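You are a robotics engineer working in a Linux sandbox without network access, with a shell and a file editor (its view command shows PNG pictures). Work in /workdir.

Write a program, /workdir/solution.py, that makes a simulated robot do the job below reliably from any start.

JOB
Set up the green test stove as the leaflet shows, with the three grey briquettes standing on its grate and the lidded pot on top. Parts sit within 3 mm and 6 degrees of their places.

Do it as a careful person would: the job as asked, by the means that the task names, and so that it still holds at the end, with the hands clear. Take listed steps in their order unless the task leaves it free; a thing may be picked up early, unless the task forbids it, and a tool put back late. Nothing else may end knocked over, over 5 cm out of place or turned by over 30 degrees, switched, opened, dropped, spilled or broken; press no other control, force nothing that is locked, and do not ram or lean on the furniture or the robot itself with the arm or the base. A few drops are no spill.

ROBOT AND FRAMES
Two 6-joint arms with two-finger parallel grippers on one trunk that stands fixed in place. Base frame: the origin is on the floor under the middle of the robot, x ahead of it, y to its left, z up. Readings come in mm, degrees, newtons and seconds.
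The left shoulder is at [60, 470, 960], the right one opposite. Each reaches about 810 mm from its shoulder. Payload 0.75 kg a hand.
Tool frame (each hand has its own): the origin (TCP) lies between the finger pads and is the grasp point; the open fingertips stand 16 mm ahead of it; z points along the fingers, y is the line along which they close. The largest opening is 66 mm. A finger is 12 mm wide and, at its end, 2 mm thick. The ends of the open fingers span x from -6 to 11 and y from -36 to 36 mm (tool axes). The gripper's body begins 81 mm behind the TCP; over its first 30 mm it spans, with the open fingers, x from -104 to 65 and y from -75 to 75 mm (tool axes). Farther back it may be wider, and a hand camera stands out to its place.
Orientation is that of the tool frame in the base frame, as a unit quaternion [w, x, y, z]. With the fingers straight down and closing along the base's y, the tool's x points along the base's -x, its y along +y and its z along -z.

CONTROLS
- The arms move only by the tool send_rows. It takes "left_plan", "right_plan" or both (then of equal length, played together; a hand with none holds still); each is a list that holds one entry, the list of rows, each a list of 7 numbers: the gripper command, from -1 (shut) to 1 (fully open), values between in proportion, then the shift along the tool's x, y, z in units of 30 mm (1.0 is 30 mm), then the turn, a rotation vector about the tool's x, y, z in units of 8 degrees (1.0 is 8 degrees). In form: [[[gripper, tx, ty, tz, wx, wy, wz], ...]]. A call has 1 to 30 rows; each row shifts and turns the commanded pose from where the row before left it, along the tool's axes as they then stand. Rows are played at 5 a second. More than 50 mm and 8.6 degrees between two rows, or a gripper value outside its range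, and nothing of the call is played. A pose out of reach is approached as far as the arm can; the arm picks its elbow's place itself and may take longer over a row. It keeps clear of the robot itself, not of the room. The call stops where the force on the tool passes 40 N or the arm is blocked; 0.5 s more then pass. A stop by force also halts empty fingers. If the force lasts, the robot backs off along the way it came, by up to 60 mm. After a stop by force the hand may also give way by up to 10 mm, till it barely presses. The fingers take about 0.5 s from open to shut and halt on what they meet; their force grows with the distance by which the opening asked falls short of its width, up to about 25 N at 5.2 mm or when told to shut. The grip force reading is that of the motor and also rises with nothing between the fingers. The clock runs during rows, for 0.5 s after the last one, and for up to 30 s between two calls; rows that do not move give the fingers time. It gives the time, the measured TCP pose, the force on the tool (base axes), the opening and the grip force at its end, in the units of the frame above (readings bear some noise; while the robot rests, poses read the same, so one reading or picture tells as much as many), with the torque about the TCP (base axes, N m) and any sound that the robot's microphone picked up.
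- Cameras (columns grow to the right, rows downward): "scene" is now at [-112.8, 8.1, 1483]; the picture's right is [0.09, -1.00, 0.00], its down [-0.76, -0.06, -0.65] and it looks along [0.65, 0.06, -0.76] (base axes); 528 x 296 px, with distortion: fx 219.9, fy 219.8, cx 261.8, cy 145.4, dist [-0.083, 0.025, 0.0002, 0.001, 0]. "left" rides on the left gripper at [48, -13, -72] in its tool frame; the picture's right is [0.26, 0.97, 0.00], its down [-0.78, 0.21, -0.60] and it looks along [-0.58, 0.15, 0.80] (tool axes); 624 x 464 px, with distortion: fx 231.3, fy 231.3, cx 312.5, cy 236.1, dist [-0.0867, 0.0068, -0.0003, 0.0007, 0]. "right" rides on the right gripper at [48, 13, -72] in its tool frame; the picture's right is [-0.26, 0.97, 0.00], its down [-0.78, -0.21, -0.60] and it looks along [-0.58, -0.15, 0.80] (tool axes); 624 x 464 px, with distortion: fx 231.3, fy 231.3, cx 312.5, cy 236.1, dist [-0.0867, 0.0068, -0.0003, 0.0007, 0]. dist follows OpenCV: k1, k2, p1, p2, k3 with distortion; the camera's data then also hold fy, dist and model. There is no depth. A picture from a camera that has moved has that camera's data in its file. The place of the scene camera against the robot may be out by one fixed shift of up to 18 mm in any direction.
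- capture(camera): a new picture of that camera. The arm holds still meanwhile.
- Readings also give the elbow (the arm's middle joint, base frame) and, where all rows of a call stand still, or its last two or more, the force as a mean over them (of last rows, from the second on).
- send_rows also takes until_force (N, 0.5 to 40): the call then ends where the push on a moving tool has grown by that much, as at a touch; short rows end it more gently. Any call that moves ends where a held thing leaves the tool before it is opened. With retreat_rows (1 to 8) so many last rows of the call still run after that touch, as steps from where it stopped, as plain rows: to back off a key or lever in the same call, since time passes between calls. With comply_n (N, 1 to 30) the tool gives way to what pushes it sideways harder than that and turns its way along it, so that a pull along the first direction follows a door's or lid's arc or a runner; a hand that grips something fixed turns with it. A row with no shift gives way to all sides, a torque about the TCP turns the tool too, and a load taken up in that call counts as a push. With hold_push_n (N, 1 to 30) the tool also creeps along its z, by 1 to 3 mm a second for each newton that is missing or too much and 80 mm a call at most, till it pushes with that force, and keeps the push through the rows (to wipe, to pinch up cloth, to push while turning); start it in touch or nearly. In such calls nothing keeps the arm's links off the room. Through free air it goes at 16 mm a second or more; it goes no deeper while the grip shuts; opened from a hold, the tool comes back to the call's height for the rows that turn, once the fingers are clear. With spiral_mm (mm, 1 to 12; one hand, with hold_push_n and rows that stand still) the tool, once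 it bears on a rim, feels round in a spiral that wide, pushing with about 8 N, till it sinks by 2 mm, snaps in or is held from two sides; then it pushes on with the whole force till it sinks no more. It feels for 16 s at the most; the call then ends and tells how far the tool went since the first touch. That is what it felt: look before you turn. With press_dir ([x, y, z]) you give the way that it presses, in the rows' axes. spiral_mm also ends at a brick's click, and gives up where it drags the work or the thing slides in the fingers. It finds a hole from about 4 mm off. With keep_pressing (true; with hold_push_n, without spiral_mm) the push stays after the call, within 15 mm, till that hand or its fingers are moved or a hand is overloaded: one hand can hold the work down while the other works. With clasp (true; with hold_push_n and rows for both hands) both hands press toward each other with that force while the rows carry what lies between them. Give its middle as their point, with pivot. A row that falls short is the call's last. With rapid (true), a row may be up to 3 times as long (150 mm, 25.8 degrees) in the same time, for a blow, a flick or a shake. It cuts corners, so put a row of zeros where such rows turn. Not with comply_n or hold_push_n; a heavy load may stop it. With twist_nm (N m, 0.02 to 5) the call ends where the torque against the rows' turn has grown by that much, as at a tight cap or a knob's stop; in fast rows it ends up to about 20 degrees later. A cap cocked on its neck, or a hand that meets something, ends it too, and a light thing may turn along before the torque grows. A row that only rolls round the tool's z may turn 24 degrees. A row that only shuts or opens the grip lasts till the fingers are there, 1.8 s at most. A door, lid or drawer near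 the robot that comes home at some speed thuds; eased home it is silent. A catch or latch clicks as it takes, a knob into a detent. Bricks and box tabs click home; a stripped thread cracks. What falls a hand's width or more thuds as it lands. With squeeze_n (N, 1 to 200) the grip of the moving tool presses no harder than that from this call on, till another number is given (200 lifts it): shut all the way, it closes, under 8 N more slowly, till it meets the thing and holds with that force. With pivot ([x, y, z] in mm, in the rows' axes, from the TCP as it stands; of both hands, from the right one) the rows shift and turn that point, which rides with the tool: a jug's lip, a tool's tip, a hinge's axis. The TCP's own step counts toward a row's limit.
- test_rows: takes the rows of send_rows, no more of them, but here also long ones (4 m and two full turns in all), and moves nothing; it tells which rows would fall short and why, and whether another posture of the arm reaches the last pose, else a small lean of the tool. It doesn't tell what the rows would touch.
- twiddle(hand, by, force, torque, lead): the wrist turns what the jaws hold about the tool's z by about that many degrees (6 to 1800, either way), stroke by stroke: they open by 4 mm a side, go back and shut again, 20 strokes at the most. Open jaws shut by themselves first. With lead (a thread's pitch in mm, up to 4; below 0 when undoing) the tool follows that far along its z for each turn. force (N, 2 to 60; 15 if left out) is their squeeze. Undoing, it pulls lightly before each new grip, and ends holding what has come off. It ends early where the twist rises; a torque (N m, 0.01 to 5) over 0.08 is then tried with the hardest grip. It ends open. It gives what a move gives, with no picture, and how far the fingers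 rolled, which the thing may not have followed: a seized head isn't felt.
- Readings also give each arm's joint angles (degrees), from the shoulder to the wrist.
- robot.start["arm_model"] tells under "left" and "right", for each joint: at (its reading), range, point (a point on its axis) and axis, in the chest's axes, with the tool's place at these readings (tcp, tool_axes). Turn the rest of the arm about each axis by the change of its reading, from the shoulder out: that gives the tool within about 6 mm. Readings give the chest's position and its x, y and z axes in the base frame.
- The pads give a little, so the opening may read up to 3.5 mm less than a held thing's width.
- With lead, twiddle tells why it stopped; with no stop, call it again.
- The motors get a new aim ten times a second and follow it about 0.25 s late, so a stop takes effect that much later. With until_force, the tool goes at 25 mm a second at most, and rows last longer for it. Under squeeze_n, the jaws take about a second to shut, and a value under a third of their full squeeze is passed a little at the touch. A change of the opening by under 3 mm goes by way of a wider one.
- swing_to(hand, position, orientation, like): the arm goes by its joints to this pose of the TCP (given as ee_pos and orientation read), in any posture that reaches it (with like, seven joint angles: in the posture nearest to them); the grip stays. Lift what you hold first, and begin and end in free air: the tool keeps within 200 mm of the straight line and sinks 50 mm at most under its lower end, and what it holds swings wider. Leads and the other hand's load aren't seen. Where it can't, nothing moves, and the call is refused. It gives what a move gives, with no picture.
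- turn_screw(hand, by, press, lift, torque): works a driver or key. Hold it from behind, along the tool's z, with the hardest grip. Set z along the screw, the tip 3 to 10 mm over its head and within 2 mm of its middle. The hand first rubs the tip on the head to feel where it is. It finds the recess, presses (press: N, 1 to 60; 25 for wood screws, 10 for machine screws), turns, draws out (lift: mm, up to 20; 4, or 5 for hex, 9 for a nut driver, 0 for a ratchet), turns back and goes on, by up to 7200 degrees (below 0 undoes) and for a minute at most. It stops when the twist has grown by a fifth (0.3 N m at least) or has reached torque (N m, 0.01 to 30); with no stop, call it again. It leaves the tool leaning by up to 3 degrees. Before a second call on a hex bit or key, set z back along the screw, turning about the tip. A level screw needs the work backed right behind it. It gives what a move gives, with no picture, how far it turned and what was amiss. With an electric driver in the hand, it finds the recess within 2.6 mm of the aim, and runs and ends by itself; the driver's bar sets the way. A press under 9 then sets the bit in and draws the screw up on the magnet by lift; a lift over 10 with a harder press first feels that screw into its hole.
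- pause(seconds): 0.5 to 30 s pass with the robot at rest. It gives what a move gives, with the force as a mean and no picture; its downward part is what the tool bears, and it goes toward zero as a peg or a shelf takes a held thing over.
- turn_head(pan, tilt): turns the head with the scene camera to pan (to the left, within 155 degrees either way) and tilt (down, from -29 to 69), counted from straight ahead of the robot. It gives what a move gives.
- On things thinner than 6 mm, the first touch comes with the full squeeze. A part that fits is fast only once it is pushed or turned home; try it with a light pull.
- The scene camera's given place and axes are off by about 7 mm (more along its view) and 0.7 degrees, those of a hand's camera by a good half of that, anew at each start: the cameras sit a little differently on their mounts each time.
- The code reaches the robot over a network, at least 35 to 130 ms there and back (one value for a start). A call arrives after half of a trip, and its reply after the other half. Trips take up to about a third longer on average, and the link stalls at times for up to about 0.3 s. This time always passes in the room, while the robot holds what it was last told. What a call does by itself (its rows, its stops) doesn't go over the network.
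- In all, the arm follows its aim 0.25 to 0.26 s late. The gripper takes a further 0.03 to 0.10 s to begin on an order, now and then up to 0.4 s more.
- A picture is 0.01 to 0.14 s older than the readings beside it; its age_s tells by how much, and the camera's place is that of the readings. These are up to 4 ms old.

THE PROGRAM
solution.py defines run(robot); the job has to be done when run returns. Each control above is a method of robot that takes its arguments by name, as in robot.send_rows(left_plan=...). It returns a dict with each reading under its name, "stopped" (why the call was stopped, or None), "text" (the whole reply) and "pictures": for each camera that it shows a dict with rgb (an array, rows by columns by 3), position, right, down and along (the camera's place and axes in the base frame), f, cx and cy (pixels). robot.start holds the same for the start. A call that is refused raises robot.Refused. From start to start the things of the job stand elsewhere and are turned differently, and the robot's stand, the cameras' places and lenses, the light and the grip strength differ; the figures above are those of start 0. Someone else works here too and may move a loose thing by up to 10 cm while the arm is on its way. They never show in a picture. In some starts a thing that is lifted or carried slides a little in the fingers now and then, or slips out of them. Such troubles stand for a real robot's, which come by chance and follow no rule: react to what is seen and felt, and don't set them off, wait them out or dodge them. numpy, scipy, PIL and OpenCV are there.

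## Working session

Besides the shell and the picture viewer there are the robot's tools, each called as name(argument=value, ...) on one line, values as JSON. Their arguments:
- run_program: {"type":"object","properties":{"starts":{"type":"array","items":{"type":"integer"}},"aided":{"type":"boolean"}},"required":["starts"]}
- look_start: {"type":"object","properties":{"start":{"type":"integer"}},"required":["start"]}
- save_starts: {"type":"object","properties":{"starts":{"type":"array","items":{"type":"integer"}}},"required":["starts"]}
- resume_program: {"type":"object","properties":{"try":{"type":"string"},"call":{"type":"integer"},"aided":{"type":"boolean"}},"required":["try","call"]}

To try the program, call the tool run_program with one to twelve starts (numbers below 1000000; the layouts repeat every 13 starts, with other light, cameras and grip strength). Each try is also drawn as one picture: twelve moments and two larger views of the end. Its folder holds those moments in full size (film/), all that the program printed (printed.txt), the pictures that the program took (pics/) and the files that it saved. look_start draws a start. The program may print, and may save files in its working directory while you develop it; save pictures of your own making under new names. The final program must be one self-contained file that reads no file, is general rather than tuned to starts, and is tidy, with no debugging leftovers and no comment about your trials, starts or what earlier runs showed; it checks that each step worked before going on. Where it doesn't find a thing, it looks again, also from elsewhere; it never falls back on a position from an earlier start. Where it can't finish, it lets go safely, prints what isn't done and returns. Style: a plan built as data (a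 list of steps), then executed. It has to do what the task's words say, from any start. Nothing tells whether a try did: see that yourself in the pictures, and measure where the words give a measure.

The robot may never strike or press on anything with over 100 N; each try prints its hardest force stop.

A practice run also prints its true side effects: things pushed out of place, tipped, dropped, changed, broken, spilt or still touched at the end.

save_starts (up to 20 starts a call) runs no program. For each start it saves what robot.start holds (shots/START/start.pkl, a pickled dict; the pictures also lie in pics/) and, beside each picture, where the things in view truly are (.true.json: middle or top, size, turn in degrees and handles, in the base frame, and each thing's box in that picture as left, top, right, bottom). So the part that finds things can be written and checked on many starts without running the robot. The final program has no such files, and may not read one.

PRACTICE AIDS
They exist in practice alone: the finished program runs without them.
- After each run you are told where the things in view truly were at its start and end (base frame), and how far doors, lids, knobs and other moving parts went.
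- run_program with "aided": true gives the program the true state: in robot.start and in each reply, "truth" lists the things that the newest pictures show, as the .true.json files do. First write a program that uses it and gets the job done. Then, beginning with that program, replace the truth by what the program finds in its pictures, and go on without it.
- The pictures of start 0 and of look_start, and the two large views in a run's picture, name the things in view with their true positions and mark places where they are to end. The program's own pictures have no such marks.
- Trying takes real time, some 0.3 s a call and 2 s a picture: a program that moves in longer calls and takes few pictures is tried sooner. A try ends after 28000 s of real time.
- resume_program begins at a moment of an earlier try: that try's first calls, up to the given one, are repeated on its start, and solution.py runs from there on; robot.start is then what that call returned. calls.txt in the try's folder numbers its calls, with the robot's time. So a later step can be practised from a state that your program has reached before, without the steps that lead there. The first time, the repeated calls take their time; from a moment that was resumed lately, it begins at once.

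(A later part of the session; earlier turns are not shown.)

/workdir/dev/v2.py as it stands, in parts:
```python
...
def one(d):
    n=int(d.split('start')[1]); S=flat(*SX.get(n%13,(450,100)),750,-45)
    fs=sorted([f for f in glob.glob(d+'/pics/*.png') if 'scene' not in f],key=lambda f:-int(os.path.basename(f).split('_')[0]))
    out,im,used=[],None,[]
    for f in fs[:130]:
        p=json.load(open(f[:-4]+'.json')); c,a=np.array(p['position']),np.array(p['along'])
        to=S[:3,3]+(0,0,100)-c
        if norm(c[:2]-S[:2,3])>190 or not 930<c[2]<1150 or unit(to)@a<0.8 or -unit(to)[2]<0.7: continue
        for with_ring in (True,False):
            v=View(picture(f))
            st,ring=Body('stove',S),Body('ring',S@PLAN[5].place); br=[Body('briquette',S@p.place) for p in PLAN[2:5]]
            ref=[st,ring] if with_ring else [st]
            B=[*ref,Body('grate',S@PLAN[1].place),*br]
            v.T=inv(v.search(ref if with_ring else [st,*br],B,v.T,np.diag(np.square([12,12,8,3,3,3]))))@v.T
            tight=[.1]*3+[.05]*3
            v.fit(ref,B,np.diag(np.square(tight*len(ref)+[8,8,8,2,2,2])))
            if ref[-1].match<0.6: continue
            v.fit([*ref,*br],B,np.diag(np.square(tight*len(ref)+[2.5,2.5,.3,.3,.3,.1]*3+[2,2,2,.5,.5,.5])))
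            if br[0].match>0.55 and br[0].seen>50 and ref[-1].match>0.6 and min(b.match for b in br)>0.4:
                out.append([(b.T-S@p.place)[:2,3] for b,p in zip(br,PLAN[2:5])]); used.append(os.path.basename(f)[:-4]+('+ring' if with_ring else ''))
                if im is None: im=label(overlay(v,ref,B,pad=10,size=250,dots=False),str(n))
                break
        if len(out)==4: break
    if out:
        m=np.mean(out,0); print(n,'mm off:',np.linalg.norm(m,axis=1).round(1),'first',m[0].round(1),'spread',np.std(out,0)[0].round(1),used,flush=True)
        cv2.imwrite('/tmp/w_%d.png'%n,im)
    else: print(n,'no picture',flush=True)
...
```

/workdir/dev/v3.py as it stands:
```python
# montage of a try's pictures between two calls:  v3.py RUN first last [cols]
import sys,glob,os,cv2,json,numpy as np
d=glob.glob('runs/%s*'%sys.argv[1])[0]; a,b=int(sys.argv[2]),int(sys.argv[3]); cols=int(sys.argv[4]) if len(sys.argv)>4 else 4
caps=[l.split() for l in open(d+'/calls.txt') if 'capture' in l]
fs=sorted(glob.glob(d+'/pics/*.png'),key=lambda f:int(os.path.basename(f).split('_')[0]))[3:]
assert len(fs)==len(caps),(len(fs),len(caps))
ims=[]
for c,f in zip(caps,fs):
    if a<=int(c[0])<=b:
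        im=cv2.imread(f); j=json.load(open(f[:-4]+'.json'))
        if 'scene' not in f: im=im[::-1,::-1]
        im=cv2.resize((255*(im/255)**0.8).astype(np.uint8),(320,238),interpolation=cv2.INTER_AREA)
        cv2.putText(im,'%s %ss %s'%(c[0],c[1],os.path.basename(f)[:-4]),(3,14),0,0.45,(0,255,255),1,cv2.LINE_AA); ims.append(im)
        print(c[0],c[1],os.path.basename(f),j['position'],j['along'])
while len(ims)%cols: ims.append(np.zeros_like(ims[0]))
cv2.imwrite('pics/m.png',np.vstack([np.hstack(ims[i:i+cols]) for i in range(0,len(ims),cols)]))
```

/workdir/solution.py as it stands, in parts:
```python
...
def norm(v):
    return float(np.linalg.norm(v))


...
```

View /workdir/pics/m.png

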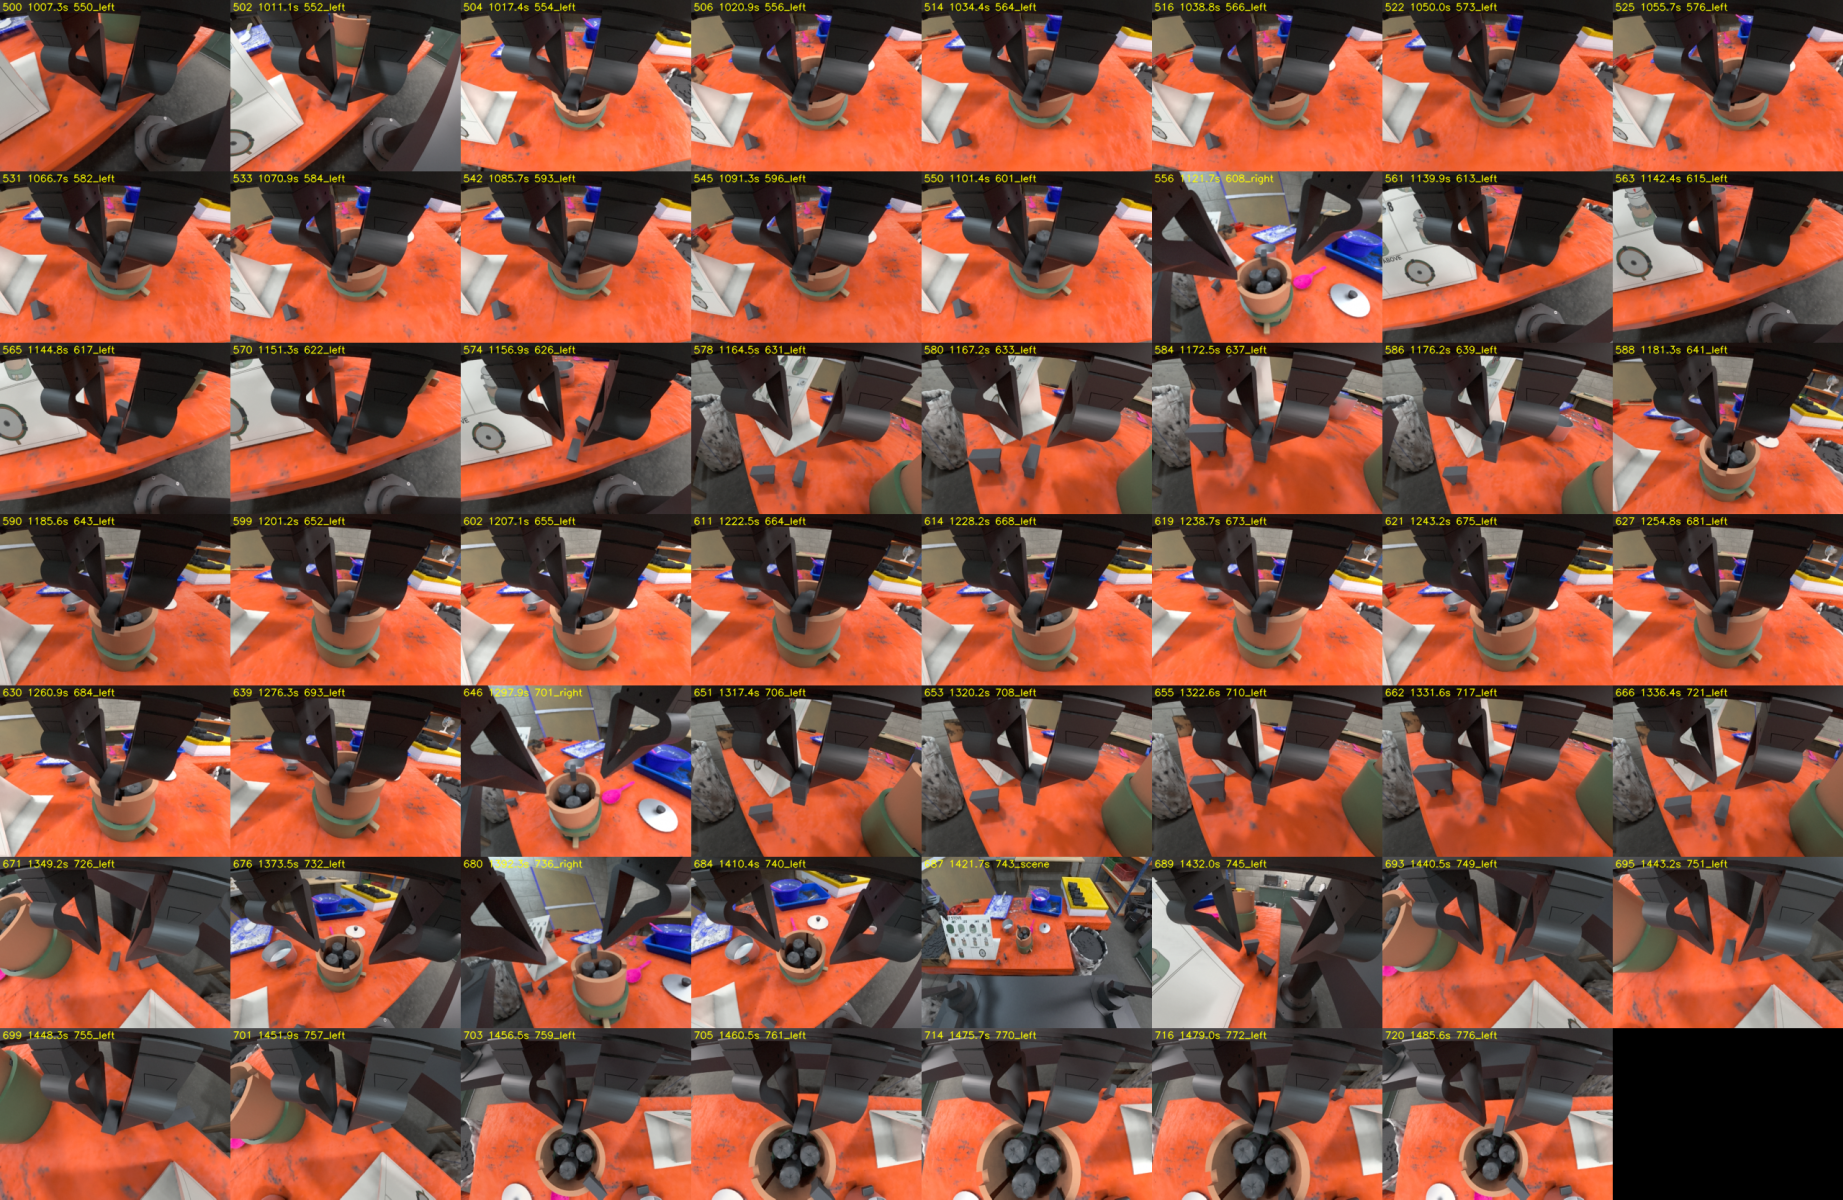

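```bash
cd /workdir && for r in 042_start121 042_start125 041_start108 041_start112; do echo $r $(grep swing_to runs/$r/calls.txt | awk '{printf "%s(%ss) ",$1,$2}'); done; grep -n "def drag" -A8 dev/p*.py; grep -n "def strain" -A14 dev/p*.py
```

```text
042_start121 1(0.8s) 4(10.3s) 435(863.1s) 438(867.1s) 446(875.5s) 452(883.4s) 456(887.8s) 458(889.6s) 460(891.7s) 462(894.1s) 498(949.5s) 500(951.5s) 502(953.7s)
042_start125 1(1.3s) 4(10.8s) 144(325.5s)
041_start108 1(0.8s) 4(10.1s) 372(759.8s) 545(1076.3s) 549(1083.1s) 551(1085.0s) 553(1087.1s)
041_start112 1(0.8s) 4(9.6s) 152(336.2s)
dev/p4_kin.py:45:def drag(q, weight=0.0):
dev/p4_kin.py-46-    """The force (N) that the joints' friction reads as; it grows with the load and as the elbow straightens."""
dev/p4_kin.py-47-    return (17.5 + 4000 * weight) / np.sin(np.radians(np.clip(q[..., 2] - 11.2, 10, 90)))
dev/p4_kin.py-48-
dev/p4_kin.py-49-
dev/p4_kin.py-50-def strain(q, weight=0.0):
dev/p4_kin.py-51-    """A cost that grows as joints near their limits and the arm stretches, and is infinite out of reach."""
dev/p4_kin.py-52-    room = np.nan_to_num(np.minimum(q - JOINT_LOW, JOINT_HIGH - q), nan=-1)
dev/p4_kin.py-53-    cost = 3 * (np.maximum(1 - room / (20, 18, 22, 60, 20, 50), 0) ** 2).sum(-1) + ((q[..., 3] / 90) ** 2 + (q[..., 5] / 250) ** 2)
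dev/p4_kin.py:50:def strain(q, weight=0.0):
dev/p4_kin.py-51-    """A cost that grows as joints near their limits and the arm stretches, and is infinite out of reach."""
dev/p4_kin.py-52-    room = np.nan_to_num(np.minimum(q - JOINT_LOW, JOINT_HIGH - q), nan=-1)
dev/p4_kin.py-53-    cost = 3 * (np.maximum(1 - room / (20, 18, 22, 60, 20, 50), 0) ** 2).sum(-1) + ((q[..., 3] / 90) ** 2 + (q[..., 5] / 250) ** 2)
dev/p4_kin.py-54-    cost += (np.maximum(drag(q, weight) - 23, 0) / 6.5) ** 2
dev/p4_kin.py-55-    return np.where(room.min(-1) > 2, cost, np.inf)
dev/p4_kin.py-56-
dev/p4_kin.py-57-
dev/p4_kin.py-58-def pointing(heading, pitch=0.0):
dev/p4_kin.py-59-    """Fingers down, then leant by pitch so that they point toward the heading; they close across it."""
dev/p4_kin.py-60-    return rot("z", heading) @ rot("y", -pitch) @ np.diag([-1.0, 1.0, -1.0])
```

```bash
cd /workdir && sed -n '430,506p' runs/042_start121/calls.txt | awk '{printf "%s %s %s;",$1,$2,substr($4,1,5)}'; echo; python3 dev/v3.py 042_start121 428 512 5 | cut -c1-90
```

```text
430 857.5 send_;431 857.5 captu;432 860.7 send_;433 860.8 captu;434 862.3 send_;435 863.1 swing;436 864.6 send_;437 866.3 send_;438 867.1 swing;439 868.2 send_;440 868.3 captu;441 870.0 send_;442 871.1 send_;443 872.3 send_;444 873.5 send_;445 874.7 send_;446 875.5 swing;447 877.1 send_;448 878.3 send_;449 879.9 send_;450 881.4 send_;451 882.6 send_;452 883.4 swing;453 884.6 send_;454 884.6 captu;455 887.0 send_;456 887.8 swing;457 888.8 send_;458 889.6 swing;459 890.9 send_;460 891.7 swing;461 893.3 send_;462 894.1 swing;463 895.8 send_;464 897.5 send_;465 897.6 captu;466 900.0 send_;467 900.0 captu;468 901.6 send_;469 902.8 send_;470 904.0 send_;471 905.1 send_;472 907.3 send_;473 909.1 send_;474 910.9 send_;475 913.9 send_;476 913.9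 captu;477 916.1 send_;478 916.2 captu;479 918.0 send_;480 919.3 send_;481 921.5 send_;482 921.6 captu;483 930.5 send_;484 931.4 send_;485 932.6 send_;486 932.6 captu;487 935.0 send_;488 935.0 captu;489 936.8 send_;490 938.0 send_;491 940.3 send_;492 941.1 send_;493 942.5 send_;494 942.5 captu;495 946.5 send_;496 946.6 captu;497 948.7 send_;498 949.5 swing;499 950.6 send_;500 951.5 swing;501 952.9 send_;502 953.7 swing;503 960.3 send_;504 961.5 send_;505 961.5 captu;506 964.5 send_;
428 847.5 474_left.png [287.4, -27.6, 898.5] [0.7452, 0.6183, -0.2495]
431 857.5 477_left.png [484.3, 70.5, 994.4] [0.3946, -0.894, -0.2119]
433 860.8 479_left.png [491.2, 67.6, 970.8] [0.3288, -0.883, -0.335]
440 868.3 487_left.png [490.8, 67.5, 968.8] [0.3336, -0.8801, -0.3379]
454 884.6 501_left.png [490.8, 70.1, 967.9] [0.3267, -0.8803, -0.3439]
465 897.6 512_left.png [482.3, 67.7, 997.5] [0.3953, -0.8749, -0.2799]
467 900.0 514_left.png [489.1, 69.8, 966.5] [0.3509, -0.8883, -0.2961]
476 913.9 524_left.png [485.4, 67.4, 935.6] [0.393, -0.8784, -0.272]
478 916.2 526_left.png [483.8, 67.8, 936.6] [0.3986, -0.8791, -0.2616]
482 921.6 530_left.png [483.2, 68.4, 994.7] [0.3951, -0.8796, -0.2649]
486 932.6 534_left.png [632.3, 132.6, 898.7] [0.9428, -0.3323, 0.0262]
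488 935.0 536_left.png [629.8, 132.0, 847.7] [0.9449, -0.3271, 0.0155]
494 942.5 542_left.png [630.3, 132.9, 809.6] [0.9443, -0.3285, 0.022]
496 946.6 544_left.png [629.8, 133.2, 894.9] [0.946, -0.3233, 0.0243]
505 961.5 554_left.png [269.6, -92.6, 891.6] [0.9636, -0.2673, 0.0023]
507 964.6 556_left.png [269.9, -90.5, 862.7] [0.9495, -0.2691, -0.1609]
509 967.5 558_left.png [271.1, -90.7, 837.2] [0.952, -0.2618, -0.158]
```

View /workdir/pics/m.png

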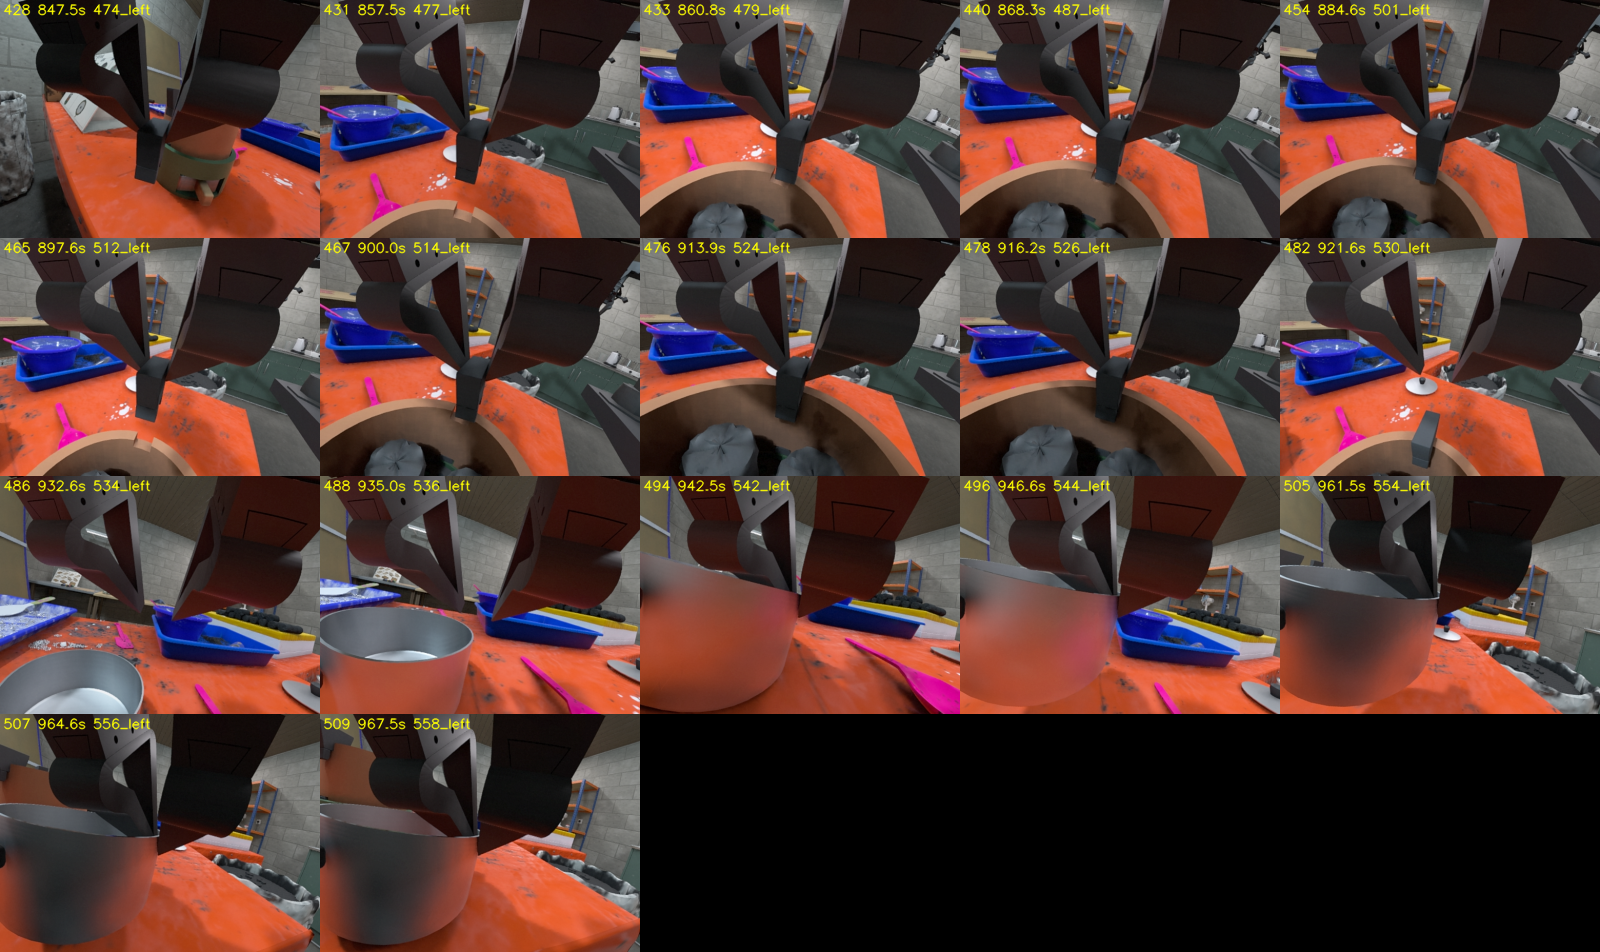

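```bash
cd /workdir && export OMP_NUM_THREADS=1; rm -f /tmp/w_*.png; sed -i 's/fs\[:130\]/fs[:190]/' dev/v2.py
(timeout 560 python3 dev/v2.py runs/042_start{114,117,118,119,120,121} > /tmp/va.txt 2>&1 &
timeout 560 python3 dev/v2.py runs/042_start{122,123,124,125,127} > /tmp/vb.txt 2>&1; wait); cat /tmp/va.txt /tmp/vb.txt
python3 - <<'EOF'
import numpy as np
# true end positions of run 042, as reported: pan, grate, two briquettes, ring, three rests, pot, lid
E={114:((450,100),[(430,82,-45),(450,100),(444,128),(430,80),(450,101,-45),(465,44,-74),(493,143,-136),(391,116,-15),(452,100,-49),(451,99)]),
117:((450,100),[(431,84,-45),(449,100),(442,127),(430,80),(450,100,-44),(391,114,-15),(466,43,-74),(492,142,-134),(449,101,-44),(451,101)]),
118:((450,100),[(432,83,-45),(450,100),(444,128),(431,80),(449,100,-45),(391,116,166),(464,43,104),(493,143,45),(450,100,-45),(449,100)]),
119:((450,100),[(431,83,-45),(451,100),(444,128),(431,80),(450,100,-45),(493,143,45),(391,115,-16),(466,44,106),(451,101,136),(450,101)]),
120:((400,100),[(383,82,-45),(399,99),(380,80),(392,128),(400,101,-164),(442,144,-136),(341,116,-14),(416,43,105),(400,102,-46),(401,101)]),
121:((500,50),[(481,33,-45),(501,50),(481,32),(493,78),(500,51,-164),(542,94,45),(441,66,-14),(516,-7,-75),(500,51,-45),(501,51)]),
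122:((450,100),[(431,82,-46),(451,100),(431,81),(442,129),(451,99,-45),(467,41,-76),(392,115,-16),(494,142,-135),(451,99,135),(452,99)]),
123:((400,150),[(381,133,-45),(401,150),(380,130),(392,179),(401,150,-45),(443,192,-135),(416,93,104),(344,166,-15),(401,149,-44),(401,149)]),
124:((450,100),[(432,83,-45),(451,100),(443,128),(430,80),(450,101,-45),(465,44,-74),(391,117,165),(493,143,45),(449,100,-44),(450,100)]),
125:((500,150),[(483,132,-45),(501,151),(492,178),(480,130),(500,150,-44),(542,192,45),(441,165,166),(516,93,104),(500,149,135),(499,150)]),
127:((450,100),[(431,84,-45),(451,101),(443,128),(430,80),(449,100,75),(465,43,-74),(493,143,-135),(390,116,-16),(449,100,-42),(449,100)])}
pol=lambda r,a:np.array([r*np.cos(np.radians(a)),r*np.sin(np.radians(a))])
P=[[(25,225,-45,360)],[(0,0,0,0)]]+2*[[(28,a,0,0) for a in(-15,105,225)]]+[[(0,0,-45,120)]]+3*[[(60.45,a,a,180) for a in(45,165,-75)]]+[[(0,0,-45,180)],[(0,0,0,0)]]
for n,(s,L) in E.items():
    r=[min((np.linalg.norm(np.subtract(p[:2],s)-pol(R,a)),abs((p[2]-y+T/2)%T-T/2) if T else 0) for R,a,y,T in opts) for p,opts in zip(L,P)]
    print(n,'max mm %.1f  max deg %d'%(max(x[0] for x in r),max(x[1] for x in r)))
EOF
python3 - <<'EOF'
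import cv2,glob,numpy as np
ims=[]
for n in range(118,128):
    f=sorted(glob.glob('/workdir/runs/042_start%d/film/*.png'%n))[-1]; im=cv2.imread(f); h,w=im.shape[:2]
    im=cv2.resize(im,(480,270),interpolation=cv2.INTER_AREA); cv2.putText(im,str(n),(3,16),0,0.6,(0,255,255),2); ims.append(im)
ims+= [np.zeros_like(ims[0])]*2
cv2.imwrite('/workdir/pics/m.png',np.vstack([np.hstack(ims[i:i+3]) for i in range(0,12,3)]))
EOF
cmp solution.py runs/042_start127/solution.py && cmp solution.py runs/041_start104/solution.py && python3 dev/lint.py
```

```text
114 mm off: [1.4 0.5 0.5] first [-1.3  0.5] spread [0.1 0.5] ['334_right', '328_left', '323_left', '246_left']
117 mm off: [0.7 0.7 0.9] first [-0.6  0.3] spread [0.4 0.5] ['452_left', '403_right', '399_left', '395_left']
118 mm off: [1.5 0.6 0.8] first [-0.4  1.4] spread [0.3 0.9] ['331_right', '324_left', '320_left']
119 mm off: [1.  0.4 1.1] first [1.  0.3] spread [0.2 0.7] ['421_right', '415_left', '411_left', '334_left']
120 mm off: [0.6 0.6 0.8] first [-0.6 -0.2] spread [0.1 0.7] ['380_right', '373_left', '369_left']
121 mm off: [1.9 1.4 0.7] first [-1.   1.6] spread [0.1 0.6] ['303_right', '297_left', '293_left', '220_left']
122 mm off: [1.1 0.5 1.7] first [-1.   0.5] spread [0.2 0.5] ['327_right', '320_left', '316_left', '243_left']
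123 mm off: [0.8 0.6 1. ] first [-0.8  0.1] spread [0.1 0.8] ['317_right', '310_left', '306_left', '238_left']
124 mm off: [0.6 0.4 0.3] first [-0.4 -0.3] spread [0.1 0.7] ['308_right', '301_left', '297_left', '225_left']
125 mm off: [2.2 0.8 0.2] first [-1.1  2. ] spread [0.1 0.1] ['398_left', '394_left', '329_left', '253_left']
127 mm off: [1.6 1.2 0.5] first [0.2 1.6] spread [0.2 0.6] ['406_left', '398_left', '324_right', '317_left']
114 max mm 2.5  max deg 4
117 max mm 2.1  max deg 1
118 max mm 2.2  max deg 1
119 max mm 2.4  max deg 1
120 max mm 2.0  max deg 1
121 max mm 2.0  max deg 1
122 max mm 2.2  max deg 1
123 max mm 2.4  max deg 1
124 max mm 2.5  max deg 1
125 max mm 1.4  max deg 1
127 max mm 2.1  max deg 3
unused []
unused local slope {'of'}
long []
['print(f"{step.words}: {impasse}")', 'print(f"{step.words}: {trouble}")', 'print(trouble)', 'print("not done:", step.words)']
```

View /workdir/pics/m.png

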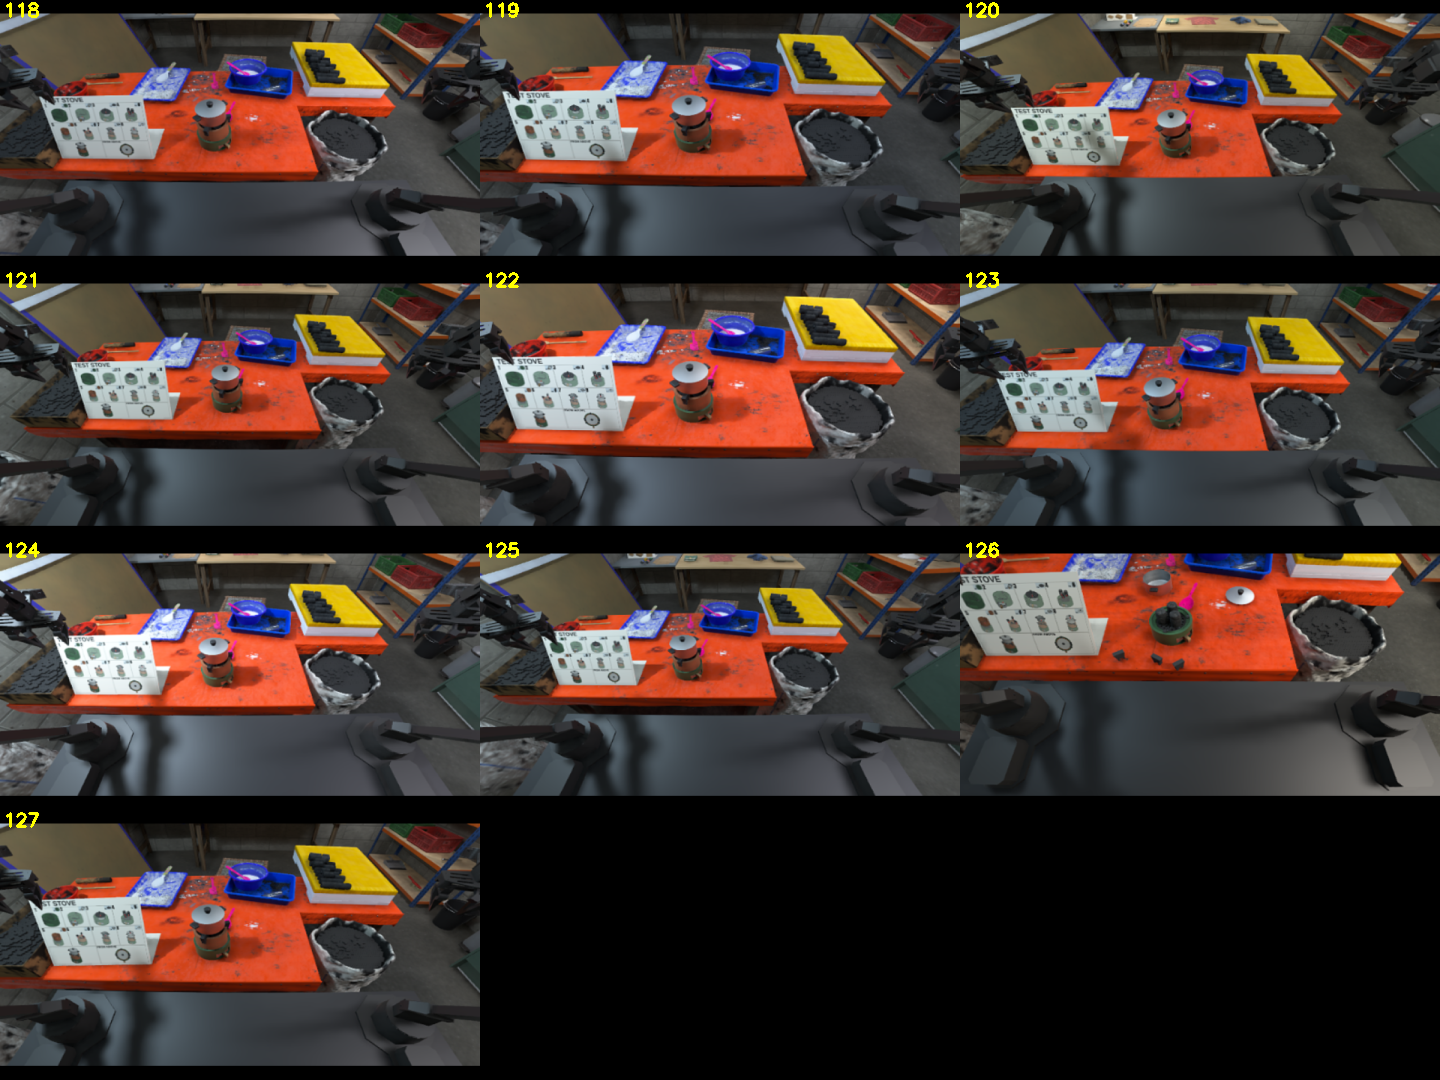

